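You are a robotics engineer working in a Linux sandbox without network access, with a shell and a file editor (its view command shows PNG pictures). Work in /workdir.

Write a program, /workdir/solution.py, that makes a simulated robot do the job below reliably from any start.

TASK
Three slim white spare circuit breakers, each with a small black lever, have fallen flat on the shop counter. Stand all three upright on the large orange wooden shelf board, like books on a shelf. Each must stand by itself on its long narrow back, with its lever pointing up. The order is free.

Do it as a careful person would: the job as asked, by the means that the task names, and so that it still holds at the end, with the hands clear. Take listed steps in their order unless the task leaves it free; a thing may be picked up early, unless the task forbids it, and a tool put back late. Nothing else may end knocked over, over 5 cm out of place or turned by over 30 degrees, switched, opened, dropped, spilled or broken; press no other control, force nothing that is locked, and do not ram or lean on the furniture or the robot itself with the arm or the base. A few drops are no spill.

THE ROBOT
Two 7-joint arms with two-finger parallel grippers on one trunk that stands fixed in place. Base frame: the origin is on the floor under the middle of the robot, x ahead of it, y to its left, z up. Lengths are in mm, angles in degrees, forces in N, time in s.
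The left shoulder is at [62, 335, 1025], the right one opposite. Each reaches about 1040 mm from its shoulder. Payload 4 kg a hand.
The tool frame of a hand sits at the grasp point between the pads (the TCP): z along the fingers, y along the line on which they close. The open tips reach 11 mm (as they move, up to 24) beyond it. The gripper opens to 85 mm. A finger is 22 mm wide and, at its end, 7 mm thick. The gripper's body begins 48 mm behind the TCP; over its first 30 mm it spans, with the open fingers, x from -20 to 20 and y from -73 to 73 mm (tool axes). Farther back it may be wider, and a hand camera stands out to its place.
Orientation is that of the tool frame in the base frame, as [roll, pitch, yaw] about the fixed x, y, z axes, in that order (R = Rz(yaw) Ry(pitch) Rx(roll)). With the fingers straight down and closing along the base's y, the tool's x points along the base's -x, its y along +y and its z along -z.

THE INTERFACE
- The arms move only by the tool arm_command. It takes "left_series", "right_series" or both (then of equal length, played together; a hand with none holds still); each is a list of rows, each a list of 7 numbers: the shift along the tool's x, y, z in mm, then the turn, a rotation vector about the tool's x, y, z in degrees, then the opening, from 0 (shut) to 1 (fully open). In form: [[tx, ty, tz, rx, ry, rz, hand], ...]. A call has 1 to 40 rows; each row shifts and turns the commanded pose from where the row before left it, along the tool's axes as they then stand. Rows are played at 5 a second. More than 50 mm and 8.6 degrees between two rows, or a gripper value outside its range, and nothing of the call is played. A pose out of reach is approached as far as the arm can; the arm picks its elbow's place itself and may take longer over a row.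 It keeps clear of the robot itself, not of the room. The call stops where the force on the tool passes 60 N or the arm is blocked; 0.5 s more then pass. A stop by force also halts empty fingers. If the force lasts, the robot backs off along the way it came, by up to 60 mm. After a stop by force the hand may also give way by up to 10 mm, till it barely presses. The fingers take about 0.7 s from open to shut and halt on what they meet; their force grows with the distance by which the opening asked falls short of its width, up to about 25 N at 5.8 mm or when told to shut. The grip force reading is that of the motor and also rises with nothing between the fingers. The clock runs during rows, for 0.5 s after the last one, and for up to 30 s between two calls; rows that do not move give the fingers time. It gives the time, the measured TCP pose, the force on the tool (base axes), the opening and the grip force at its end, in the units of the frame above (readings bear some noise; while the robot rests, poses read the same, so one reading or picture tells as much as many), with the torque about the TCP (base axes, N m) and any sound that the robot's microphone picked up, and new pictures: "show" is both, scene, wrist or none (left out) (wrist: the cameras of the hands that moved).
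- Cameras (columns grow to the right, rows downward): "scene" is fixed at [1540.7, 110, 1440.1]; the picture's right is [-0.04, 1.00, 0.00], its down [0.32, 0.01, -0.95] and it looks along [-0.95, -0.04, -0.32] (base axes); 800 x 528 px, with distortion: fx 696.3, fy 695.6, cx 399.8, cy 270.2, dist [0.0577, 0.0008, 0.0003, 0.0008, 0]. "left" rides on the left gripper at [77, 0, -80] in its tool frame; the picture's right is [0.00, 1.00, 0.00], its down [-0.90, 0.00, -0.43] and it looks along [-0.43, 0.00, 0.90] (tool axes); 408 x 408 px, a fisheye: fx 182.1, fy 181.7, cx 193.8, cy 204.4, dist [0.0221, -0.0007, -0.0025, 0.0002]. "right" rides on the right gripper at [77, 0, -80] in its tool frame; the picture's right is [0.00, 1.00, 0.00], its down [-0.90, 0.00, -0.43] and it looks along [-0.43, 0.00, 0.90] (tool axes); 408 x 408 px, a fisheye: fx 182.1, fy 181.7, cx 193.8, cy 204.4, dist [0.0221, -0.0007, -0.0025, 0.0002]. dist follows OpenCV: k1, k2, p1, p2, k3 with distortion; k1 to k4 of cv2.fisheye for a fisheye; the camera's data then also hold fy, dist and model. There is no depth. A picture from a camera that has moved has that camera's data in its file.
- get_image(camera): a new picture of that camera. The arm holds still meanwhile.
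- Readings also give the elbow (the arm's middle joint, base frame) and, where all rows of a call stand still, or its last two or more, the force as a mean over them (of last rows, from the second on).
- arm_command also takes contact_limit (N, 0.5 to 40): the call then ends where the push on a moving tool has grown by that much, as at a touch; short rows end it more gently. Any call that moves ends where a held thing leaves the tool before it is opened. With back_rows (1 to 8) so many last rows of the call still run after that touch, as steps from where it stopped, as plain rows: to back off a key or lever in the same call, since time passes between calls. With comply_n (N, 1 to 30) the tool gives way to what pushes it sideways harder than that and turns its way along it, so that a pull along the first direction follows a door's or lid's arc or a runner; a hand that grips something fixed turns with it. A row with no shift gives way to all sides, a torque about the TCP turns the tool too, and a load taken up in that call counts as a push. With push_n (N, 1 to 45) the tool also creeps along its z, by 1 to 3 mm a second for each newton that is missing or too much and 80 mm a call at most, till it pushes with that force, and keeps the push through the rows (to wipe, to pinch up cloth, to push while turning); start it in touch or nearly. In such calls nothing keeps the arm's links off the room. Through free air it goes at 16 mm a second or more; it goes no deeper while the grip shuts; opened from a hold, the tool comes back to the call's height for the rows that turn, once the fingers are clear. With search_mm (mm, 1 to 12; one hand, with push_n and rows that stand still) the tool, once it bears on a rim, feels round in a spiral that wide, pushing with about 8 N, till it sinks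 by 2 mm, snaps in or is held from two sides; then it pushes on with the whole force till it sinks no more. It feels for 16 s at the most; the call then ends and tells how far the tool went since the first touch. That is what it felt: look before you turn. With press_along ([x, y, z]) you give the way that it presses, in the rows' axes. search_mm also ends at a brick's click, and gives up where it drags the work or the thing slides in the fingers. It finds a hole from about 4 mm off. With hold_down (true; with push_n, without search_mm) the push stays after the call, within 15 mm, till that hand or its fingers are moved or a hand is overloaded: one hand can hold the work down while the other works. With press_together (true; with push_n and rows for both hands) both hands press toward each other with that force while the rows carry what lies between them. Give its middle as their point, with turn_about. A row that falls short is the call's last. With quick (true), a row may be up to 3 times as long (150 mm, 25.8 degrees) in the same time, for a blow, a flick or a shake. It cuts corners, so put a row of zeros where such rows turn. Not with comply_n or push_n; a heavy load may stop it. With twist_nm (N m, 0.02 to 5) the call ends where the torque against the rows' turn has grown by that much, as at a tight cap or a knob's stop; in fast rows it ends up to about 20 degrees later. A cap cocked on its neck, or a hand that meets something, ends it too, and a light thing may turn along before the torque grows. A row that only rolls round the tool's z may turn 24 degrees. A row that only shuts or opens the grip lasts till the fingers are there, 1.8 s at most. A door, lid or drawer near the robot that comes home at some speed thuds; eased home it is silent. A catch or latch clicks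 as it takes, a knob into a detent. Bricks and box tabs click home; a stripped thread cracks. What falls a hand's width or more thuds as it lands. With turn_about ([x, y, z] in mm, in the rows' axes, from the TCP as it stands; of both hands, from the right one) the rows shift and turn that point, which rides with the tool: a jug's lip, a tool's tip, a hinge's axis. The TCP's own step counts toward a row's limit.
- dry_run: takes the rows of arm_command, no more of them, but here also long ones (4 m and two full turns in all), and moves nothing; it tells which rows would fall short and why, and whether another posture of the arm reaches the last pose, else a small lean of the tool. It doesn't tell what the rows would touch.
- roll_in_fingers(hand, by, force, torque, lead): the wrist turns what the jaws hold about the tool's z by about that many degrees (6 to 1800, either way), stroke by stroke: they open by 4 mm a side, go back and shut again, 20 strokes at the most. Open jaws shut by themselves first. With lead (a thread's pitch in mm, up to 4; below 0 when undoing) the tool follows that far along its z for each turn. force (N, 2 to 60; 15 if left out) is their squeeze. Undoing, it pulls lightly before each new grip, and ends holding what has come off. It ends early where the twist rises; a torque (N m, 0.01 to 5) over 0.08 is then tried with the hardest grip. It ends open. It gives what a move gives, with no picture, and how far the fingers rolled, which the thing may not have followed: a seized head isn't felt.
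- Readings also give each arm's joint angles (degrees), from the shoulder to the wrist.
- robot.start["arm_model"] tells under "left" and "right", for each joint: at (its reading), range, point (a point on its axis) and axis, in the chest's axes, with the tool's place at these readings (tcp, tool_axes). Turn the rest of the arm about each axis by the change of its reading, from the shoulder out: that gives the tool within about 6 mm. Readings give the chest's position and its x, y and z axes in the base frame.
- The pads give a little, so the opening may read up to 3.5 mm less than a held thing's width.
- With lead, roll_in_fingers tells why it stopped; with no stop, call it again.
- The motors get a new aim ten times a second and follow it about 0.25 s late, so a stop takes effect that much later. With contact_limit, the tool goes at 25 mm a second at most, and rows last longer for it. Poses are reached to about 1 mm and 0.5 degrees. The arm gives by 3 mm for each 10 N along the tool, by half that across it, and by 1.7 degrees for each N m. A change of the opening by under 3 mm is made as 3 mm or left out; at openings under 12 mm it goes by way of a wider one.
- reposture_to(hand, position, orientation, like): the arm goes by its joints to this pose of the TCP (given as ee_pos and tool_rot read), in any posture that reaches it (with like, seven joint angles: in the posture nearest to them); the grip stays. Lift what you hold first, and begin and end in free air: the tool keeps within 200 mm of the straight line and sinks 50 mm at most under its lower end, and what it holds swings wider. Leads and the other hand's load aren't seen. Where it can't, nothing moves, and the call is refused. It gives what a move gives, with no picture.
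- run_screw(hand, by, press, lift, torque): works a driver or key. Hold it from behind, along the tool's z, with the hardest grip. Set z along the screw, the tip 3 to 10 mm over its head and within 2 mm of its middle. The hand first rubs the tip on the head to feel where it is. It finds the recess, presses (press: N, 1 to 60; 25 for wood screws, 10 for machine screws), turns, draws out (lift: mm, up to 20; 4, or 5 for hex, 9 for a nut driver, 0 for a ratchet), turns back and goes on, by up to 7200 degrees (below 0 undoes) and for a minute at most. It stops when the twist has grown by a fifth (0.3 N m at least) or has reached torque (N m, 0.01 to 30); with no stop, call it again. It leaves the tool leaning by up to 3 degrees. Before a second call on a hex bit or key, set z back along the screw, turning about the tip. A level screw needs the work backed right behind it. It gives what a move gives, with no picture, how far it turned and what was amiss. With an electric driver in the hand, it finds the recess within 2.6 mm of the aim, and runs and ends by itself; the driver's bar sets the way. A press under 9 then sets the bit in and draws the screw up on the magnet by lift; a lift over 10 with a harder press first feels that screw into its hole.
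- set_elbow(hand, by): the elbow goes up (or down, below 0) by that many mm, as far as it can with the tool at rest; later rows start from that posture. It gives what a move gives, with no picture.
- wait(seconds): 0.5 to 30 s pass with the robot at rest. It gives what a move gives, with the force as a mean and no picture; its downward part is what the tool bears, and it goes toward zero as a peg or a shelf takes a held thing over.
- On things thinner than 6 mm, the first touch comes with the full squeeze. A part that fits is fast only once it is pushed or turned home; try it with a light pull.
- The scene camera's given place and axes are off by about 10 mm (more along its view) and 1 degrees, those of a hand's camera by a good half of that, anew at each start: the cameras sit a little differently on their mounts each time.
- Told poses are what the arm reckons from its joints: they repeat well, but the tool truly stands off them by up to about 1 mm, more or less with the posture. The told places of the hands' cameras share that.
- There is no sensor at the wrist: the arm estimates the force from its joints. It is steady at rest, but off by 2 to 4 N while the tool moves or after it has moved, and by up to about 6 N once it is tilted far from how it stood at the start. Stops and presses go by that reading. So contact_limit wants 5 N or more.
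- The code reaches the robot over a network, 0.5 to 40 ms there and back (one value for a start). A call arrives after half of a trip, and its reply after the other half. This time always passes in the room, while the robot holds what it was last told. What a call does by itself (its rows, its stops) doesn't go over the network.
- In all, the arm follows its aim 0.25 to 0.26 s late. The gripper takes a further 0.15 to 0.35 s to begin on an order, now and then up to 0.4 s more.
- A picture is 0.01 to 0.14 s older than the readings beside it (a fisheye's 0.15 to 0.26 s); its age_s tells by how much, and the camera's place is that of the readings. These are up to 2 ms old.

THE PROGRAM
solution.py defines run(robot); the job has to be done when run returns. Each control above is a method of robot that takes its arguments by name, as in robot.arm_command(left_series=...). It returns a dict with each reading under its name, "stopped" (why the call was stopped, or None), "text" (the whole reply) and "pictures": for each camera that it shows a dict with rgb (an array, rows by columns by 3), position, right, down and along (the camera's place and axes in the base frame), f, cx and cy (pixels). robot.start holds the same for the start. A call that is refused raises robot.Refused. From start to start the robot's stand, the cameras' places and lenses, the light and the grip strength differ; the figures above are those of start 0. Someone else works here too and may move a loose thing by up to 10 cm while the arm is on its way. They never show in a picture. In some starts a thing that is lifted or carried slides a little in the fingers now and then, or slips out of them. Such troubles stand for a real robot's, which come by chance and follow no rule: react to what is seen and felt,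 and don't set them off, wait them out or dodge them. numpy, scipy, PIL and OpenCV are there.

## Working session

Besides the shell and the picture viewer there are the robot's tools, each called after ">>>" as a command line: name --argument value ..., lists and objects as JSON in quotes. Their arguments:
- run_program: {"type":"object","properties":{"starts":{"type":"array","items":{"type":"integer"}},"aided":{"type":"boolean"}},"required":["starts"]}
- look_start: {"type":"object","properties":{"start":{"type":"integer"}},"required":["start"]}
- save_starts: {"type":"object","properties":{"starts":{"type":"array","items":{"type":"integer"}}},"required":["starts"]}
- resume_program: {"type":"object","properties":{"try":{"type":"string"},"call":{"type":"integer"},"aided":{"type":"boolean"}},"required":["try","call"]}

Start 0 reads:
clock: 0.0
left_ee_pos: [349.7, 139.5, 1246.4]
left_tool_rot: [179.9, -0.1, 179.9]
left_force: [0.0, 0.0, 0.0]
left_wrist_torque: [0.0, 0.0, 0.0]
left_grip_width: 85.3
left_grip_force: 0.0
left_joint angles: [24.5, 7.8, -11.0, 61.1, 1.6, 111.3, 145.3]
left_elbow: [113.0, 312.0, 1442.0]
right_ee_pos: [322.3, -194.0, 1247.1]
right_tool_rot: [-180.0, 0.0, 180.0]
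right_force: [0.0, 0.0, 0.0]
right_wrist_torque: [0.0, 0.0, 0.0]
right_grip_width: 85.3
right_grip_force: 0.0
right_joint angles: [27.1, 0.1, 0.0, 69.2, 0.0, 110.7, 152.9]
right_elbow: [63.0, -334.1, 1446.1]
chest position: [0.0, -0.1, 1024.8]
chest axes: [[1.0, -0.0002, 0.0], [0.0002, 1.0, 0.0], [0.0, 0.0, 1.0]]
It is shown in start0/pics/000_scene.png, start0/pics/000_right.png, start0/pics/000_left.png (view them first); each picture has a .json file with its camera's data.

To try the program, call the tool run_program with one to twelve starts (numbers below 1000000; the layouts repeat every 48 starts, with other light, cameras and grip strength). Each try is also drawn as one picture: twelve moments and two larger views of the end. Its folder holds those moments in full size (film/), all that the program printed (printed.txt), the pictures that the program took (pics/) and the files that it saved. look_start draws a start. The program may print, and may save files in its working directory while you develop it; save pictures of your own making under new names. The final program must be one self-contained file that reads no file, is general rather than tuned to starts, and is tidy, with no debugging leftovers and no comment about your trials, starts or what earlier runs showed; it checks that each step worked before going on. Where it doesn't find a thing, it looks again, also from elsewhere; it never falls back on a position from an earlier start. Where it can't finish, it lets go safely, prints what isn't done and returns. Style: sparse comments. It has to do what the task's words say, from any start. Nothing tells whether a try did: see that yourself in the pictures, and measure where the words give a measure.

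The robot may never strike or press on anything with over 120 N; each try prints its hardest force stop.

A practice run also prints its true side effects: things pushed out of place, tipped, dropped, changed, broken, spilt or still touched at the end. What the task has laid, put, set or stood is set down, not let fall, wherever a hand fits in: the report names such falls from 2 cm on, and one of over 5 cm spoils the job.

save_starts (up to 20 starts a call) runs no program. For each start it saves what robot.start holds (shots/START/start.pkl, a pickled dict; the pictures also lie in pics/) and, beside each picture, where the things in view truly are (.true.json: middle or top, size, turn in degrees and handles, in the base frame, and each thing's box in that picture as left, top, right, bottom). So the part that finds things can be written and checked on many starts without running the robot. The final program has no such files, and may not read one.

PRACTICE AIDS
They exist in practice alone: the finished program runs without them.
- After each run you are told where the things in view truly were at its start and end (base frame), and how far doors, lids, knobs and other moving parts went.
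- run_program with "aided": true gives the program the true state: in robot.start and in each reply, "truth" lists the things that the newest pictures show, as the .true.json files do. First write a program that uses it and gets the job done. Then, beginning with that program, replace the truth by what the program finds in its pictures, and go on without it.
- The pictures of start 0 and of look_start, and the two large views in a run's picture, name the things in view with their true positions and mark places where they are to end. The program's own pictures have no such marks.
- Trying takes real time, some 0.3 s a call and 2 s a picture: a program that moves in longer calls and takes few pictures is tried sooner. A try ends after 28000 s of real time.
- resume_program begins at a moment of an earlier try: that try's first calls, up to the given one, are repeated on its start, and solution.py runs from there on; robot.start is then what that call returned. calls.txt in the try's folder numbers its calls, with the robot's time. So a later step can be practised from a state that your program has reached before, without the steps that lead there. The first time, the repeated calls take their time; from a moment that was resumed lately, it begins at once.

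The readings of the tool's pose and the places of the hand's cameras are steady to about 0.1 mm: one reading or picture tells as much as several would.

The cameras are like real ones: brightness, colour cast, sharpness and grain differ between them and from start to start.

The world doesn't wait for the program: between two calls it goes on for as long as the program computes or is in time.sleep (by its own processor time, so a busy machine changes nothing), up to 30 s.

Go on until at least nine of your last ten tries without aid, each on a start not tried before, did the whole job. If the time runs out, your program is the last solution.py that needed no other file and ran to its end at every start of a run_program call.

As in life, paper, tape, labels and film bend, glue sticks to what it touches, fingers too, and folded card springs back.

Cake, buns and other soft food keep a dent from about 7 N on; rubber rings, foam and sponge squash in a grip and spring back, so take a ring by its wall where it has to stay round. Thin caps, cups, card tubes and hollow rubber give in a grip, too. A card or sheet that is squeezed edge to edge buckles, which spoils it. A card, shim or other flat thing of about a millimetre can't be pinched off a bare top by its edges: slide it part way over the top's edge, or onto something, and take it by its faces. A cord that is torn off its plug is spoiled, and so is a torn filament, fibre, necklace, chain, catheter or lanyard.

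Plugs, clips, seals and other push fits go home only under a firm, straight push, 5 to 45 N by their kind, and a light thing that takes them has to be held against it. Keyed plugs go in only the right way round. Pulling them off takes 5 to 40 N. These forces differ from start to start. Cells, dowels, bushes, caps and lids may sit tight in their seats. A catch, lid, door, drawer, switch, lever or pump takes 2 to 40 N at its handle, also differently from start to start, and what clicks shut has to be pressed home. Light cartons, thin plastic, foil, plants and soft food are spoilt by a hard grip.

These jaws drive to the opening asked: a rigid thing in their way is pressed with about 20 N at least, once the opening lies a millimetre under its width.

```bash
cd /workdir; ls -laR . | head -50; cat start0/pics/*.json; nproc; python3 -c "import cv2, scipy, numpy; print(cv2.__version__, scipy.__version__, numpy.__version__)"
```

```text
.:
total 16
drwxr-xr-x  4 agent agent 4096 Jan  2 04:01 .
drwxr-xr-x 22 root  root  4096 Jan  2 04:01 ..
drwxr-xr-x  2 agent agent 4096 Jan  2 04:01 pics
drwxr-xr-x  3 agent agent 4096 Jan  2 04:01 start0

./pics:
total 8
drwxr-xr-x 2 agent agent 4096 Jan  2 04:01 .
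drwxr-xr-x 4 agent agent 4096 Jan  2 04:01 ..

./start0:
total 12
drwxr-xr-x 3 agent agent 4096 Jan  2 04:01 .
drwxr-xr-x 4 agent agent 4096 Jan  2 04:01 ..
drwxr-xr-x 2 agent agent 4096 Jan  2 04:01 pics

./start0/pics:
total 988
drwxr-xr-x 2 agent agent   4096 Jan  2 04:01 .
drwxr-xr-x 3 agent agent   4096 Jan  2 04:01 ..
-rw-r--r-- 1 agent agent    270 Jan  1  1970 000_left.json
-rw-r--r-- 1 agent agent 249439 Jan  1  1970 000_left.png
-rw-r--r-- 1 agent agent    273 Jan  1  1970 000_right.json
-rw-r--r-- 1 agent agent 225901 Jan  1  1970 000_right.png
-rw-r--r-- 1 agent agent    274 Jan  1  1970 000_scene.json
-rw-r--r-- 1 agent agent 509155 Jan  1  1970 000_scene.png
{"position": [272.3, 140.2, 1326.2], "right": [0.0017, 1.0, 0.0014], "down": [0.9032, -0.0021, 0.4292], "along": [0.4292, 0.0005, -0.9032], "f": 182.1, "cx": 193.8, "cy": 204.4, "fy": 181.7, "dist": [0.0221, -0.0007, -0.0025, 0.0002], "model": "fisheye", "age_s": 0.161}{"position": [244.1, -195.2, 1328.0], "right": [0.0002, 1.0, -0.0001], "down": [0.9024, -0.0002, 0.4307], "along": [0.4307, -0.0001, -0.9024], "f": 182.1, "cx": 193.8, "cy": 204.4, "fy": 181.7, "dist": [0.0221, -0.0007, -0.0025, 0.0002], "model": "fisheye", "age_s": 0.194}{"position": [1540.7, 110.0, 1440.1], "right": [-0.0387, 0.9993, 0.0], "down": [0.3232, 0.0125, -0.9462], "along": [-0.9455, -0.0366, -0.3235], "f": 696.3, "cx": 399.8, "cy": 270.2, "fy": 695.6, "dist": [0.0577, 0.0008, 0.0003, 0.0008, 0], "model": "radial", "age_s": 0.059}2
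4.12.0 1.16.1 2.3.5
```

View /workdir/start0/pics/000_scene.png

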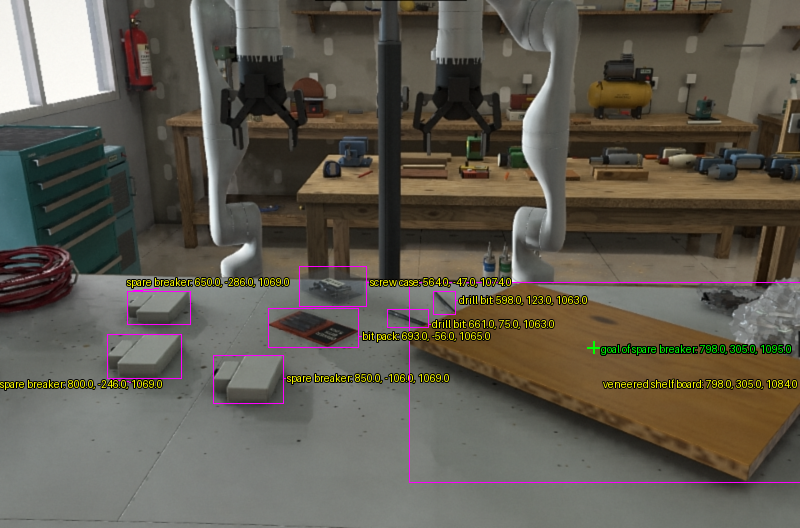

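View /workdir/start0/pics/000_right.png

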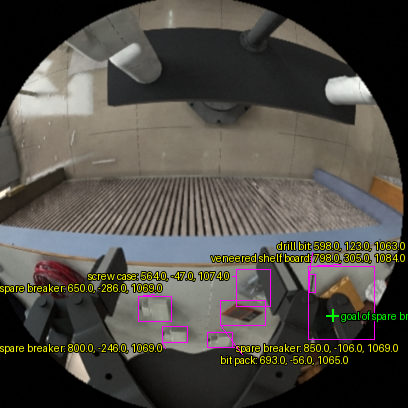

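View /workdir/start0/pics/000_left.png

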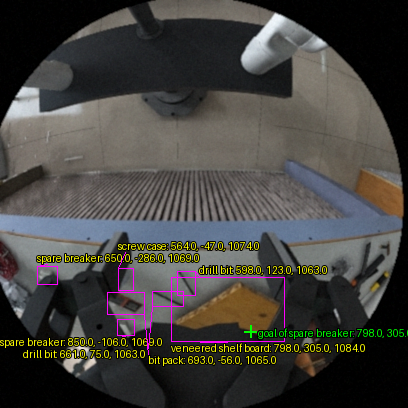

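>>> save_starts --starts '[0,1,2,3,4,5,6,7,8,9,10,11,12,13,14,15,16,17,18,19]'

```text
shots/0: start.pkl, pics/000_scene.true.json, pics/000_right.true.json, pics/000_left.true.json
shots/1: start.pkl, pics/000_scene.true.json, pics/000_right.true.json, pics/000_left.true.json
shots/2: start.pkl, pics/000_scene.true.json, pics/000_right.true.json, pics/000_left.true.json
shots/3: start.pkl, pics/000_scene.true.json, pics/000_right.true.json, pics/000_left.true.json
shots/4: start.pkl, pics/000_scene.true.json, pics/000_right.true.json, pics/000_left.true.json
shots/5: start.pkl, pics/000_scene.true.json, pics/000_right.true.json, pics/000_left.true.json
shots/6: start.pkl, pics/000_scene.true.json, pics/000_right.true.json, pics/000_left.true.json
shots/7: start.pkl, pics/000_scene.true.json, pics/000_right.true.json, pics/000_left.true.json
shots/8: start.pkl, pics/000_scene.true.json, pics/000_right.true.json, pics/000_left.true.json
shots/9: start.pkl, pics/000_scene.true.json, pics/000_right.true.json, pics/000_left.true.json
shots/10: start.pkl, pics/000_scene.true.json, pics/000_right.true.json, pics/000_left.true.json
shots/11: start.pkl, pics/000_scene.true.json, pics/000_right.true.json, pics/000_left.true.json
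shots/12: start.pkl, pics/000_scene.true.json, pics/000_right.true.json, pics/000_left.true.json
shots/13: start.pkl, pics/000_scene.true.json, pics/000_right.true.json, pics/000_left.true.json
shots/14: start.pkl, pics/000_scene.true.json, pics/000_right.true.json, pics/000_left.true.json
shots/15: start.pkl, pics/000_scene.true.json, pics/000_right.true.json, pics/000_left.true.json
shots/16: start.pkl, pics/000_scene.true.json, pics/000_right.true.json, pics/000_left.true.json
shots/17: start.pkl, pics/000_scene.true.json, pics/000_right.true.json, pics/000_left.true.json
shots/18: start.pkl, pics/000_scene.true.json, pics/000_right.true.json, pics/000_left.true.json
shots/19: start.pkl, pics/000_scene.true.json, pics/000_right.true.json, pics/000_left.true.json
```

>>> look_start --start 1

```text
clock: 0.0
left_ee_pos: [346.0, 147.7, 1247.2]
left_tool_rot: [-180.0, 0.0, -180.0]
left_force: [0.0, 0.0, 0.0]
left_wrist_torque: [0.0, 0.0, 0.0]
left_grip_width: 85.1
left_grip_force: 0.1
left_joint angles: [28.3, 6.4, -4.9, 62.5, 0.6, 111.1, 147.1]
left_elbow: [103.0, 313.1, 1443.0]
right_ee_pos: [343.4, -153.7, 1247.0]
right_tool_rot: [-180.0, 0.0, -180.0]
right_force: [0.0, 0.0, 0.0]
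right_wrist_torque: [0.0, 0.0, 0.0]
right_grip_width: 85.1
right_grip_force: 0.1
right_joint angles: [28.6, 5.6, -3.6, 63.3, 0.4, 111.1, 147.9]
right_elbow: [98.1, -315.1, 1444.2]
chest position: [-0.0, -0.0, 1024.8]
chest axes: [[1.0, -0.0002, 0.0], [0.0002, 1.0, 0.0], [0.0, 0.0, 1.0]]
pictures: runs/002_start1/pics/000_scene.png, runs/002_start1/pics/000_right.png, runs/002_start1/pics/000_left.png
```

```bash
cd /workdir; ls shots/0 shots/0/pics; cat shots/0/pics/000_scene.true.json; echo; python3 -c "
import pickle
d=pickle.load(open('shots/0/start.pkl','rb'))
for k,v in d.items():
    if k!='pictures': print(k, repr(v)[:2500])
for k,v in d['pictures'].items():
    print(k,{a:(b if a!='rgb' else b.shape) for a,b in v.items()})
"
```

```text
shots/0:
pics
start.pkl

shots/0/pics:
000_left.json
000_left.png
000_left.true.json
000_right.json
000_right.png
000_right.true.json
000_scene.json
000_scene.png
000_scene.true.json
{"time_s": 0.0, "things": [{"name": "spare breaker", "centre": [850.0, -106.0, 1069.0], "size": [18.0, 80.0, 72.0], "yaw": -90.0, "tilt": 90, "foot_top_z": [1060.0, 1078.0], "box": [213, 355, 283, 403]}, {"name": "veneered shelf board", "centre": [798.0, 305.0, 1084.0], "size": [390.0, 250.0, 16.0], "yaw": -130.0, "tilt": 0, "foot_top_z": [1076.0, 1092.0], "box": [409, 282, 819, 482]}, {"name": "spare breaker", "centre": [800.0, -246.0, 1069.0], "size": [18.0, 80.0, 72.0], "yaw": -90.0, "tilt": 90, "foot_top_z": [1060.0, 1078.0], "box": [107, 334, 181, 378]}, {"name": "spare breaker", "centre": [650.0, -286.0, 1069.0], "size": [18.0, 80.0, 72.0], "yaw": -90.0, "tilt": 90, "foot_top_z": [1060.0, 1078.0], "box": [127, 291, 190, 324]}, {"name": "drill bit", "centre": [598.0, 123.0, 1063.0], "size": [90.0, 6.0, 5.0], "yaw": -160.0, "tilt": 0, "foot_top_z":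 [1060.0, 1065.0], "box": [433, 291, 455, 314]}, {"name": "screw case", "centre": [564.0, -47.0, 1074.0], "size": [85.0, 60.0, 28.0], "yaw": -130.0, "tilt": 0, "foot_top_z": [1060.0, 1088.0], "box": [299, 266, 366, 306]}, {"name": "drill bit", "centre": [661.0, 75.0, 1063.0], "size": [90.0, 6.0, 5.0], "yaw": -130.0, "tilt": 0, "foot_top_z": [1060.0, 1065.0], "box": [387, 309, 428, 327]}, {"name": "bit pack", "centre": [693.0, -56.0, 1065.0], "size": [110.0, 60.0, 10.0], "yaw": -125.0, "tilt": 0, "foot_top_z": [1060.0, 1069.0], "box": [268, 308, 358, 347]}]}
stopped None
text 'clock: 0.0\nleft_ee_pos: [349.7, 139.5, 1246.4]\nleft_tool_rot: [179.9, -0.1, 179.9]\nleft_force: [0.0, 0.0, 0.0]\nleft_wrist_torque: [0.0, 0.0, 0.0]\nleft_grip_width: 85.3\nleft_grip_force: 0.0\nleft_joint angles: [24.5, 7.8, -11.0, 61.1, 1.6, 111.3, 145.3]\nleft_elbow: [113.0, 312.0, 1442.0]\nright_ee_pos: [322.3, -194.0, 1247.1]\nright_tool_rot: [-180.0, 0.0, 180.0]\nright_force: [0.0, 0.0, 0.0]\nright_wrist_torque: [0.0, 0.0, 0.0]\nright_grip_width: 85.3\nright_grip_force: 0.0\nright_joint angles: [27.1, 0.1, 0.0, 69.2, 0.0, 110.7, 152.9]\nright_elbow: [63.0, -334.1, 1446.1]\nchest position: [0.0, -0.1, 1024.8]\nchest axes: [[1.0, -0.0002, 0.0], [0.0002, 1.0, 0.0], [0.0, 0.0, 1.0]]'
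clock 0.0
left_ee_pos [349.7, 139.5, 1246.4]
left_tool_rot [179.9, -0.1, 179.9]
left_force [0.0, 0.0, 0.0]
left_wrist_torque [0.0, 0.0, 0.0]
left_grip_width 85.3
left_grip_force 0.0
left_joint angles [24.5, 7.8, -11.0, 61.1, 1.6, 111.3, 145.3]
left_elbow [113.0, 312.0, 1442.0]
right_ee_pos [322.3, -194.0, 1247.1]
right_tool_rot [-180.0, 0.0, 180.0]
right_force [0.0, 0.0, 0.0]
right_wrist_torque [0.0, 0.0, 0.0]
right_grip_width 85.3
right_grip_force 0.0
right_joint angles [27.1, 0.1, 0.0, 69.2, 0.0, 110.7, 152.9]
right_elbow [63.0, -334.1, 1446.1]
chest position [0.0, -0.1, 1024.8]
chest axes [[1.0, -0.0002, 0.0], [0.0002, 1.0, 0.0], [0.0, 0.0, 1.0]]
arm_model {'left': {'at': [24.48, 7.83, -11.01, 61.11, 1.64, 111.32, 145.29], 'range': [[-175.0, 175.0], [-126.0, 126.0], [-175.0, 175.0], [2.0, 145.0], [-175.0, 175.0], [-117.0, 117.0], [-175.0, 175.0]], 'point': [[60.0, 330.0, -128.4], [62.2, 334.9, 0.0], [90.9, 328.8, 208.4], [113.3, 311.8, 417.0], [269.2, 195.6, 492.5], [350.2, 139.1, 530.8], [349.8, 139.3, 363.4]], 'axis': [[0.0, 0.0, -1.0], [0.4143, 0.9101, 0.0], [0.1239, -0.0564, 0.9907], [0.5789, 0.815, -0.026], [0.7655, -0.5322, 0.3616], [0.5706, 0.8212, 0.0007], [-0.0014, 0.0018, -1.0]], 'slides': [False, False, False, False, False, False, False], 'tcp': [349.7, 139.5, 221.3], 'tool_axes': [[-1.0, 0.0014, 0.0014], [0.0014, 1.0, 0.0018], [-0.0014, 0.0018, -1.0]]}, 'right': {'at': [27.13, 0.14, -0.02, 69.18, 0.0, 110.65, 152.85], 'range': [[-175.0, 175.0], [-126.0, 126.0], [-175.0, 175.0], [2.0, 145.0], [-175.0, 175.0], [-117.0, 117.0], [-175.0, 175.0]], 'point': [[60.0, -330.0, -128.4], [62.5, -334.8, 0.0], [65.8, -340.2, 210.4], [63.4, -334.3, 420.8], [234.0, -239.7, 494.4], [322.1, -194.3, 531.8], [322.0, -194.1, 364.3]], 'axis': [[0.0, 0.0, 1.0], [-0.456, 0.89, 0.0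], [-0.0021, -0.0011, -1.0], [-0.4564, 0.8898, 0.0], [-0.8325, -0.4269, -0.3531], [-0.4564, 0.8898, 0.0], [-0.0004, -0.0002, 1.0]], 'slides': [False, False, False, False, False, False, False], 'tcp': [322.1, -194.0, 222.3], 'tool_axes': [[-1.0, -0.0001, -0.0004], [-0.0001, 1.0, 0.0002], [0.0004, 0.0002, -1.0]]}}
scene {'position': array([1540.7,  110. , 1440.1]), 'right': array([-0.0387,  0.9993,  0.    ]), 'down': array([ 0.3232,  0.0125, -0.9462]), 'along': array([-0.9455, -0.0366, -0.3235]), 'f': 696.3, 'cx': 399.8, 'cy': 270.2, 'fy': 695.6, 'dist': array([0.0577, 0.0008, 0.0003, 0.0008, 0.    ]), 'model': 'radial', 'age_s': 0.059, 'rgb': (528, 800, 3)}
right {'position': array([ 244.1, -195.2, 1328. ]), 'right': array([ 2.e-04,  1.e+00, -1.e-04]), 'down': array([ 9.024e-01, -2.000e-04,  4.307e-01]), 'along': array([ 4.307e-01, -1.000e-04, -9.024e-01]), 'f': 182.1, 'cx': 193.8, 'cy': 204.4, 'fy': 181.7, 'dist': array([ 0.0221, -0.0007, -0.0025,  0.0002]), 'model': 'fisheye', 'age_s': 0.194, 'rgb': (408, 408, 3)}
left {'position': array([ 272.3,  140.2, 1326.2]), 'right': array([0.0017, 1.    , 0.0014]), 'down': array([ 0.9032, -0.0021,  0.4292]), 'along': array([ 4.292e-01,  5.000e-04, -9.032e-01]), 'f': 182.1, 'cx': 193.8, 'cy': 204.4, 'fy': 181.7, 'dist': array([ 0.0221, -0.0007, -0.0025,  0.0002]), 'model': 'fisheye', 'age_s': 0.161, 'rgb': (408, 408, 3)}
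```

View /workdir/runs/002_start1/pics/000_scene.png

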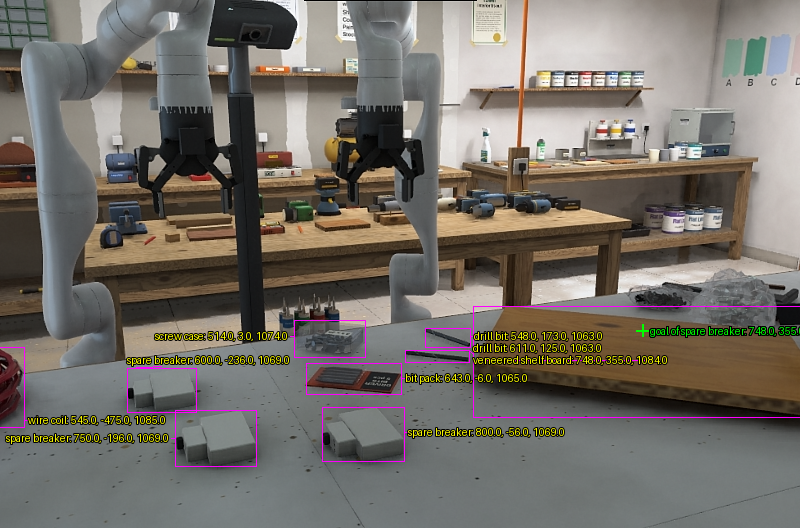

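>>> save_starts --starts '[20,21,22,23,24,25,26,27,28,29,30,31,32,33,34,35,36,37,38,39]'

```text
shots/20: start.pkl, pics/000_scene.true.json, pics/000_right.true.json, pics/000_left.true.json
shots/21: start.pkl, pics/000_scene.true.json, pics/000_right.true.json, pics/000_left.true.json
shots/22: start.pkl, pics/000_scene.true.json, pics/000_right.true.json, pics/000_left.true.json
shots/23: start.pkl, pics/000_scene.true.json, pics/000_right.true.json, pics/000_left.true.json
shots/24: start.pkl, pics/000_scene.true.json, pics/000_right.true.json, pics/000_left.true.json
shots/25: start.pkl, pics/000_scene.true.json, pics/000_right.true.json, pics/000_left.true.json
shots/26: start.pkl, pics/000_scene.true.json, pics/000_right.true.json, pics/000_left.true.json
shots/27: start.pkl, pics/000_scene.true.json, pics/000_right.true.json, pics/000_left.true.json
shots/28: start.pkl, pics/000_scene.true.json, pics/000_right.true.json, pics/000_left.true.json
shots/29: start.pkl, pics/000_scene.true.json, pics/000_right.true.json, pics/000_left.true.json
shots/30: start.pkl, pics/000_scene.true.json, pics/000_right.true.json, pics/000_left.true.json
shots/31: start.pkl, pics/000_scene.true.json, pics/000_right.true.json, pics/000_left.true.json
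shots/32: start.pkl, pics/000_scene.true.json, pics/000_right.true.json, pics/000_left.true.json
shots/33: start.pkl, pics/000_scene.true.json, pics/000_right.true.json, pics/000_left.true.json
shots/34: start.pkl, pics/000_scene.true.json, pics/000_right.true.json, pics/000_left.true.json
shots/35: start.pkl, pics/000_scene.true.json, pics/000_right.true.json, pics/000_left.true.json
shots/36: start.pkl, pics/000_scene.true.json, pics/000_right.true.json, pics/000_left.true.json
shots/37: start.pkl, pics/000_scene.true.json, pics/000_right.true.json, pics/000_left.true.json
shots/38: start.pkl, pics/000_scene.true.json, pics/000_right.true.json, pics/000_left.true.json
shots/39: start.pkl, pics/000_scene.true.json, pics/000_right.true.json, pics/000_left.true.json
```

>>> save_starts --starts '[40,41,42,43,44,45,46,47]'

```text
shots/40: start.pkl, pics/000_scene.true.json, pics/000_right.true.json, pics/000_left.true.json
shots/41: start.pkl, pics/000_scene.true.json, pics/000_right.true.json, pics/000_left.true.json
shots/42: start.pkl, pics/000_scene.true.json, pics/000_right.true.json, pics/000_left.true.json
shots/43: start.pkl, pics/000_scene.true.json, pics/000_right.true.json, pics/000_left.true.json
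shots/44: start.pkl, pics/000_scene.true.json, pics/000_right.true.json, pics/000_left.true.json
shots/45: start.pkl, pics/000_scene.true.json, pics/000_right.true.json, pics/000_left.true.json
shots/46: start.pkl, pics/000_scene.true.json, pics/000_right.true.json, pics/000_left.true.json
shots/47: start.pkl, pics/000_scene.true.json, pics/000_right.true.json, pics/000_left.true.json
```

```bash
cd /workdir; python3 -c "
import json,pickle
for s in range(48):
    th={}
    for c in ['scene','left','right']:
        for t in json.load(open(f'shots/{s}/pics/000_{c}.true.json'))['things']:
            th[(t['name'],tuple(t['centre']))]=t
    d=pickle.load(open(f'shots/{s}/start.pkl','rb'))
    p=d['pictures']['scene']
    print(s,'cam',p['position'],p['f'],p['rgb'].shape, 'chest',d['chest position'])
    print('   ',' | '.join(f\"{t['name'][:7]} {[int(x) for x in t['centre']]} {t['yaw']:.0f}/{t['tilt']}\" for k,t in sorted(th.items()) if 'breaker' in k[0] or 'board' in k[0]))
" | head -100
```

```text
0 cam [1540.7  110.  1440.1] 696.3 (528, 800, 3) chest [0.0, -0.1, 1024.8]
    spare b [650, -286, 1069] -90/90 | spare b [800, -246, 1069] -90/90 | spare b [850, -106, 1069] -90/90 | veneere [798, 305, 1084] -130/0
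1 cam [1452.7 -282.5 1415.9] 708.2 (528, 800, 3) chest [-0.0, -0.0, 1024.8]
    spare b [600, -236, 1069] -90/90 | spare b [750, -196, 1069] -90/90 | spare b [800, -56, 1069] -90/90 | veneere [748, 355, 1084] -130/0
2 cam [1482.1   70.  1553.2] 708.2 (528, 800, 3) chest [-0.0, 0.1, 1024.8]
    spare b [600, -336, 1069] -90/90 | spare b [750, -296, 1069] -90/90 | spare b [800, -156, 1069] -90/90 | veneere [748, 255, 1084] -130/0
3 cam [1467.6 -143.8 1559.8] 708.2 (528, 800, 3) chest [-0.1, 0.2, 1024.7]
    spare b [600, -286, 1069] -90/90 | spare b [750, -246, 1069] -90/90 | spare b [800, -106, 1069] -90/90 | veneere [748, 305, 1084] -130/0
4 cam [1113.7 -632.8 1478.7] 639.6 (528, 800, 3) chest [-0.0, -0.0, 1024.8]
    spare b [650, -286, 1069] -90/90 | spare b [800, -246, 1069] -90/90 | spare b [850, -106, 1069] -90/90 | veneere [798, 305, 1084] -130/0
5 cam [1101.5 -617.9 1452.7] 696.5 (528, 800, 3) chest [0.1, 0.2, 1024.9]
    spare b [600, -236, 1069] -90/90 | spare b [750, -196, 1069] -90/90 | spare b [800, -56, 1069] -90/90 | veneere [748, 355, 1084] -130/0
6 cam [1487.6 -101.7 1487.7] 708.2 (528, 800, 3) chest [0.1, -0.1, 1024.8]
    spare b [600, -336, 1069] -90/90 | spare b [750, -296, 1069] -90/90 | spare b [800, -156, 1069] -90/90 | veneere [748, 255, 1084] -130/0
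7 cam [1464.3  364.  1505.4] 696.9 (528, 800, 3) chest [-0.1, -0.0, 1024.7]
    spare b [600, -286, 1069] -90/90 | spare b [750, -246, 1069] -90/90 | spare b [800, -106, 1069] -90/90 | veneere [748, 305, 1084] -130/0
8 cam [1565.2    7.6 1379. ] 708.2 (528, 800, 3) chest [-0.1, 0.1, 1024.8]
    spare b [650, -286, 1069] -90/90 | spare b [800, -246, 1069] -90/90 | spare b [850, -106, 1069] -90/90 | veneere [798, 305, 1084] -130/0
9 cam [ 857.4 -681.8 1572.9] 615.1 (528, 800, 3) chest [0.0, 0.1, 1024.6]
    spare b [600, -236, 1069] -90/90 | spare b [750, -196, 1069] -90/90 | spare b [800, -56, 1069] -90/90 | veneere [748, 355, 1084] -130/0
10 cam [1399.   387.3 1557.3] 692.4 (528, 800, 3) chest [-0.1, -0.0, 1024.8]
    spare b [600, -336, 1069] -90/90 | spare b [750, -296, 1069] -90/90 | spare b [800, -156, 1069] -90/90 | veneere [748, 255, 1084] -130/0
11 cam [1483.9  -36.6 1587.8] 708.2 (528, 800, 3) chest [0.2, 0.1, 1024.6]
    spare b [600, -286, 1069] -90/90 | spare b [750, -246, 1069] -90/90 | spare b [800, -106, 1069] -90/90 | veneere [748, 305, 1084] -130/0
12 cam [1717.3  612.6 1709.9] 708.2 (528, 800, 3) chest [0.0, -0.1, 1024.9]
    spare b [650, -286, 1069] -90/90 | spare b [800, -246, 1069] -90/90 | spare b [850, -106, 1069] -90/90 | veneere [798, 305, 1084] -130/0
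13 cam [1021.6 -656.5 1485.9] 675.7 (528, 800, 3) chest [0.1, -0.0, 1024.9]
    spare b [600, -236, 1069] -90/90 | spare b [750, -196, 1069] -90/90 | spare b [800, -56, 1069] -90/90 | veneere [748, 355, 1084] -130/0
14 cam [1085.1 -705.3 1370.7] 689.8 (528, 800, 3) chest [-0.2, 0.0, 1024.8]
    spare b [600, -336, 1069] -90/90 | spare b [750, -296, 1069] -90/90 | spare b [800, -156, 1069] -90/90 | veneere [748, 255, 1084] -130/0
15 cam [1416.5 -338.8 1373.6] 708.2 (528, 800, 3) chest [0.1, -0.0, 1024.9]
    spare b [600, -286, 1069] -90/90 | spare b [750, -246, 1069] -90/90 | spare b [800, -106, 1069] -90/90 | veneere [748, 305, 1084] -130/0
16 cam [ 870.7 -735.6 1462.1] 631.6 (528, 800, 3) chest [-0.1, -0.0, 1024.9]
    spare b [650, -286, 1069] -90/90 | spare b [800, -246, 1069] -90/90 | spare b [850, -106, 1069] -90/90 | veneere [798, 305, 1084] -130/0
17 cam [1558.7  253.3 1442.4] 708.2 (528, 800, 3) chest [-0.1, -0.1, 1024.8]
    spare b [600, -236, 1069] -90/90 | spare b [750, -196, 1069] -90/90 | spare b [800, -56, 1069] -90/90 | veneere [748, 355, 1084] -130/0
18 cam [1351.1 -384.8 1540. ] 708.2 (528, 800, 3) chest [-0.1, -0.2, 1024.8]
    spare b [600, -336, 1069] -90/90 | spare b [750, -296, 1069] -90/90 | spare b [800, -156, 1069] -90/90 | veneere [748, 255, 1084] -130/0
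19 cam [1240.5 -526.3 1533.6] 708.2 (528, 800, 3) chest [0.1, 0.1, 1024.9]
    spare b [600, -286, 1069] -90/90 | spare b [750, -246, 1069] -90/90 | spare b [800, -106, 1069] -90/90 | veneere [748, 305, 1084] -130/0
20 cam [  792.5 -1119.4  1452.1] 708.2 (528, 800, 3) chest [0.0, 0.0, 1024.8]
    spare b [650, -286, 1069] -90/90 | spare b [800, -246, 1069] -90/90 | spare b [850, -106, 1069] -90/90 | veneere [798, 305, 1084] -130/0
21 cam [ 336.4 -704.3 1356.8] 708.2 (528, 800, 3) chest [0.1, 0.2, 1024.9]
    spare b [600, -236, 1069] -90/90 | spare b [750, -196, 1069] -90/90 | spare b [800, -56, 1069] -90/90 | veneere [748, 355, 1084] -130/0
22 cam [ 793.1 -779.8 1522.2] 607.4 (528, 800, 3) chest [0.0, -0.1, 1024.8]
    spare b [600, -336, 1069] -90/90 | spare b [750, -296, 1069] -90/90 | spare b [800, -156, 1069] -90/90 | veneere [748, 255, 1084] -130/0
23 cam [1481.7  328.4 1541.3] 708.2 (528, 800, 3) chest [0.2, 0.0, 1024.8]
    spare b [600, -286, 1069] -90/90 | spare b [750, -246, 1069] -90/90 | spare b [800, -106, 1069] -90/90 | veneere [748, 305, 1084] -130/0
24 cam [1471.1 -184.8 1499.4] 708.2 (528, 800, 3) chest [-0.0, -0.2, 1024.8]
    spare b [600, -236, 1069] -90/90 | spare b [750, -196, 1069] -90/90 | spare b [800, -56, 1069] -90/90 | veneere [748, 355, 1084] -130/0
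25 cam [1446.4 -139.9 1553.5] 708.2 (528, 800, 3) chest [0.0, 0.0, 1024.8]
    spare b [600, -336, 1069] -90/90 | spare b [750, -296, 1069] -90/90 | spare b [800, -156, 1069] -90/90 | veneere [748, 255, 1084] -130/0
26 cam [1395.1 1035.7 1639.7] 708.2 (528, 800, 3) chest [0.1, -0.1, 1024.9]
    spare b [600, -286, 1069] -90/90 | spare b [750, -246, 1069] -90/90 | spare b [800, -106, 1069] -90/90 | veneere [748, 305, 1084] -130/0
27 cam [1577.   145.6 1384.1] 708.2 (528, 800, 3) chest [-0.2, -0.0, 1024.9]
    spare b [600, -236, 1069] -90/90 | spare b [750, -196, 1069] -90/90 | spare b [800, -56, 1069] -90/90 | veneere [748, 355, 1084] -130/0
28 cam [1482.1 -113.1 1475.7] 708.2 (528, 800, 3) chest [0.1, -0.2, 1024.8]
    spare b [600, -336, 1069] -90/90 | spare b [750, -296, 1069] -90/90 | spare b [800, -156, 1069] -90/90 | veneere [748, 255, 1084] -130/0
29 cam [1078.7  865.1 1500.8] 708.2 (528, 800, 3) chest [-0.0, 0.1, 1024.7]
    spare b [600, -286, 1069] -90/90 | spare b [750, -246, 1069] -90/90 | spare b [800, -106, 1069] -90/90 | veneere [748, 305, 1084] -130/0
30 cam [ 754.4 -826.6 1376.1] 693.6 (528, 800, 3) chest [0.0, -0.1, 1024.8]
    spare b [600, -336, 1069] -90/90 | spare b [750, -296, 1069] -90/90 | spare b [800, -156, 1069] -90/90 | veneere [748, 255, 1084] -130/0
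31 cam [1774.5 -266.5 1678.9] 708.2 (528, 800, 3) chest [-0.0, -0.1, 1025.0]
    spare b [600, -286, 1069] -90/90 | spare b [750, -246, 1069] -90/90 | spare b [800, -106, 1069] -90/90 | veneere [748, 305, 1084] -130/0
32 cam [ 984.7 -749.1 1447.1] 661.3 (528, 800, 3) chest [0.1, 0.1, 1024.9]
    spare b [600, -336, 1069] -90/90 | spare b [750, -296, 1069] -90/90 | spare b [800, -156, 1069] -90/90 | veneere [748, 255, 1084] -130/0
33 cam [1458.3 -249.  1396.8] 708.2 (528, 800, 3) chest [0.1, 0.0, 1024.7]
    spare b [600, -286, 1069] -90/90 | spare b [750, -246, 1069] -90/90 | spare b [800, -106, 1069] -90/90 | veneere [748, 305, 1084] -130/0
34 cam [1505.1  183.5 1483.1] 708.2 (528, 800, 3) chest [0.1, -0.0, 1024.7]
    spare b [600, -286, 1069] -90/90 | spare b [750, -246, 1069] -90/90 | spare b [800, -106, 1069] -90/90 | veneere [748, 305, 1084] -130/0
35 cam [1481.   -68.6 1566.8] 708.2 (528, 800, 3) chest [0.0, -0.0, 1024.7]
    spare b [600, -286, 1069] -90/90 | spare b [750, -246, 1069] -90/90 | spare b [800, -106, 1069] -90/90 | veneere [748, 305, 1084] -130/0
36 cam [1197.9 -560.1 1483.4] 693.3 (528, 800, 3) chest [-0.1, 0.0, 1024.8]
    spare b [600, -286, 1069] -90/90 | spare b [750, -246, 1069] -90/90 | spare b [800, -106, 1069] -90/90 | veneere [748, 305, 1084] -130/0
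37 cam [1155.7 -603.3 1468.8] 688.8 (528, 800, 3) chest [0.0, 0.1, 1024.7]
    spare b [600, -286, 1069] -90/90 | spare b [750, -246, 1069] -90/90 | spare b [800, -106, 1069] -90/90 | veneere [748, 305, 1084] -130/0
38 cam [1499.4  179.5 1576.5] 708.2 (528, 800, 3) chest [0.2, -0.1, 1025.0]
    spare b [600, -286, 1069] -90/90 | spare b [750, -246, 1069] -90/90 | spare b [800, -106, 1069] -90/90 | veneere [748, 305, 1084] -130/0
39 cam [1124.9  830.6 1529.8] 708.2 (528, 800, 3) chest [0.0, 0.1, 1024.8]
    spare b [600, -286, 1069] -90/90 | spare b [750, -246, 1069] -90/90 | spare b [800, -106, 1069] -90/90 | veneere [748, 305, 1084] -130/0
40 cam [1235.1  702.3 1574.8] 708.2 (528, 800, 3) chest [-0.0, 0.1, 1024.8]
    spare b [600, -286, 1069] -90/90 | spare b [750, -246, 1069] -90/90 | spare b [800, -106, 1069] -90/90 | veneere [748, 305, 1084] -130/0
41 cam [ 707.8 -775.  1437.4] 659.6 (528, 800, 3) chest [0.0, -0.1, 1024.9]
    spare b [600, -286, 1069] -90/90 | spare b [750, -246, 1069] -90/90 | spare b [800, -106, 1069] -90/90 | veneere [748, 305, 1084] -130/0
42 cam [1484.  -163.2 1424.1] 708.2 (528, 800, 3) chest [-0.1, -0.0, 1024.8]
    spare b [600, -286, 1069] -90/90 | spare b [750, -246, 1069] -90/90 | spare b [800, -106, 1069] -90/90 | veneere [748, 305, 1084] -130/0
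43 cam [ 718.6 -754.2 1519.8] 613.3 (528, 800, 3) chest [0.1, -0.0, 1024.8]
    spare b [600, -286, 1069] -90/90 | spare b [750, -246, 1069] -90/90 | spare b [800, -106, 1069] -90/90 | veneere [748, 305, 1084] -130/0
44 cam [1856.5  100.6 1564.2] 708.2 (528, 800, 3) chest [-0.1, -0.1, 1024.7]
    spare b [600, -286, 1069] -90/90 | spare b [750, -246, 1069] -90/90 | spare b [800, -106, 1069] -90/90 | veneere [748, 305, 1084] -130/0
45 cam [1676.3 -421.8 1699.4] 708.2 (528, 800, 3) chest [-0.1, 0.0, 1024.9]
    spare b [600, -286, 1069] -90/90 | spare b [750, -246, 1069] -90/90 | spare b [800, -106, 1069] -90/90 | veneere [748, 305, 1084] -130/0
46 cam [1051.  -674.7 1474.3] 668.3 (528, 800, 3) chest [0.0, 0.1, 1024.8]
    spare b [600, -286, 1069] -90/90 | spare b [750, -246, 1069] -90/90 | spare b [800, -106, 1069] -90/90 | veneere [748, 305, 1084] -130/0
47 cam [1509.9  127.2 1535.8] 708.2 (528, 800, 3) chest [0.1, 0.0, 1024.8]
    spare b [600, -286, 1069] -90/90 | spare b [750, -246, 1069] -90/90 | spare b [800, -106, 1069] -90/90 | veneere [748, 305, 1084] -130/0
```

```bash
cd /workdir; mkdir -p view; python3 -c "
from PIL import Image
for k in range(4):
    W=Image.new('RGB',(533*3,352*4))
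    for i in range(12):
        s=k*12+i
        im=Image.open(f'shots/{s}/pics/000_scene.png').resize((533,352))
        W.paste(im,((i%3)*533,(i//3)*352))
    W.save(f'view/m{k}.png')
"
```

```text
(no output)
```

View /workdir/view/m0.png

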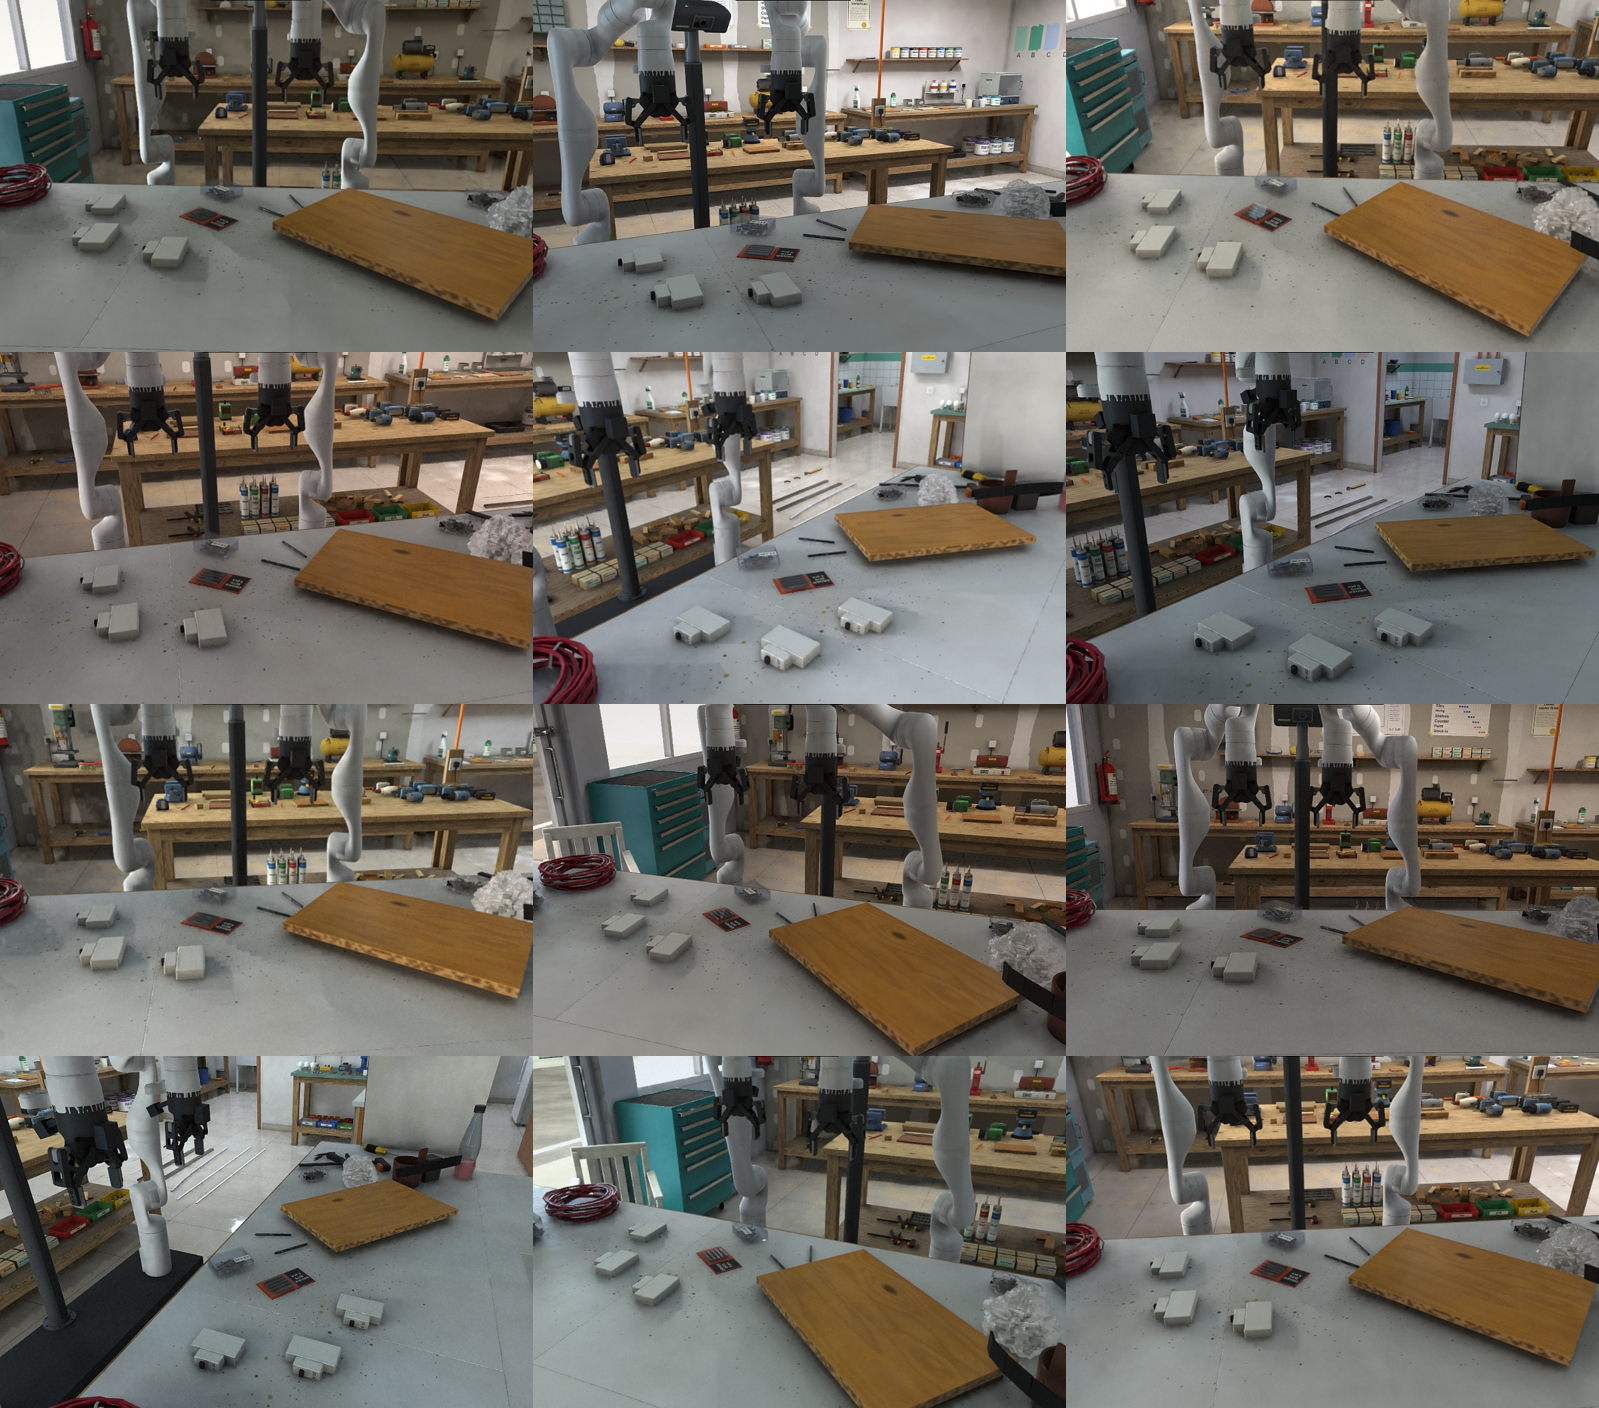

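```bash
cd /workdir; python3 -c "
from PIL import Image
import json
W=Image.new('RGB',(400*4,300*3))
i=0
for s in [4,9,14,21]:
    th=[t for t in json.load(open(f'shots/{s}/pics/000_scene.true.json'))['things'] if 'breaker' in t['name']]
    im=Image.open(f'shots/{s}/pics/000_scene.png')
    for j,t in enumerate(th):
        b=t['box']; cx=(b[0]+b[2])//2; cy=(b[1]+b[3])//2
        W.paste(im.crop((cx-66,cy-50,cx+66,cy+50)).resize((400,300),Image.BICUBIC),(i*400,j*300))
    i+=1
W.save('view/z.png')
names={}
for s in range(48):
    for c in ['scene','left','right']:
        for t in json.load(open(f'shots/{s}/pics/000_{c}.true.json'))['things']:
            if s%48 in (3,7,11,15,19,23,26,29,31) or s>=33: names[(t['name'],tuple(t['centre']))]=t
for k,t in sorted(names.items()): print({a:b for a,b in t.items() if a!='box'})
"
```

```text
{'name': 'bit pack', 'centre': [643.0, -56.0, 1065.0], 'size': [110.0, 60.0, 10.0], 'yaw': -125.0, 'tilt': 0, 'foot_top_z': [1060.0, 1069.0]}
{'name': 'drill bit', 'centre': [548.0, 123.0, 1063.0], 'size': [90.0, 6.0, 5.0], 'yaw': -160.0, 'tilt': 0, 'foot_top_z': [1060.0, 1065.0]}
{'name': 'drill bit', 'centre': [611.0, 75.0, 1063.0], 'size': [90.0, 6.0, 5.0], 'yaw': -130.0, 'tilt': 0, 'foot_top_z': [1060.0, 1065.0]}
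{'name': 'screw case', 'centre': [514.0, -47.0, 1074.0], 'size': [85.0, 60.0, 28.0], 'yaw': -130.0, 'tilt': 0, 'foot_top_z': [1060.0, 1088.0]}
{'name': 'spare breaker', 'centre': [600.0, -286.0, 1069.0], 'size': [18.0, 80.0, 72.0], 'yaw': -90.0, 'tilt': 90, 'foot_top_z': [1060.0, 1078.0]}
{'name': 'spare breaker', 'centre': [750.0, -246.0, 1069.0], 'size': [18.0, 80.0, 72.0], 'yaw': -90.0, 'tilt': 90, 'foot_top_z': [1060.0, 1078.0]}
{'name': 'spare breaker', 'centre': [800.0, -106.0, 1069.0], 'size': [18.0, 80.0, 72.0], 'yaw': -90.0, 'tilt': 90, 'foot_top_z': [1060.0, 1078.0]}
{'name': 'veneered shelf board', 'centre': [748.0, 305.0, 1084.0], 'size': [390.0, 250.0, 16.0], 'yaw': -130.0, 'tilt': 0, 'foot_top_z': [1076.0, 1092.0]}
{'name': 'wire coil', 'centre': [545.0, -525.0, 1085.0], 'size': [195.0, 195.0, 50.0], 'yaw': -70.0, 'tilt': 0, 'foot_top_z': [1060.0, 1110.0]}
```

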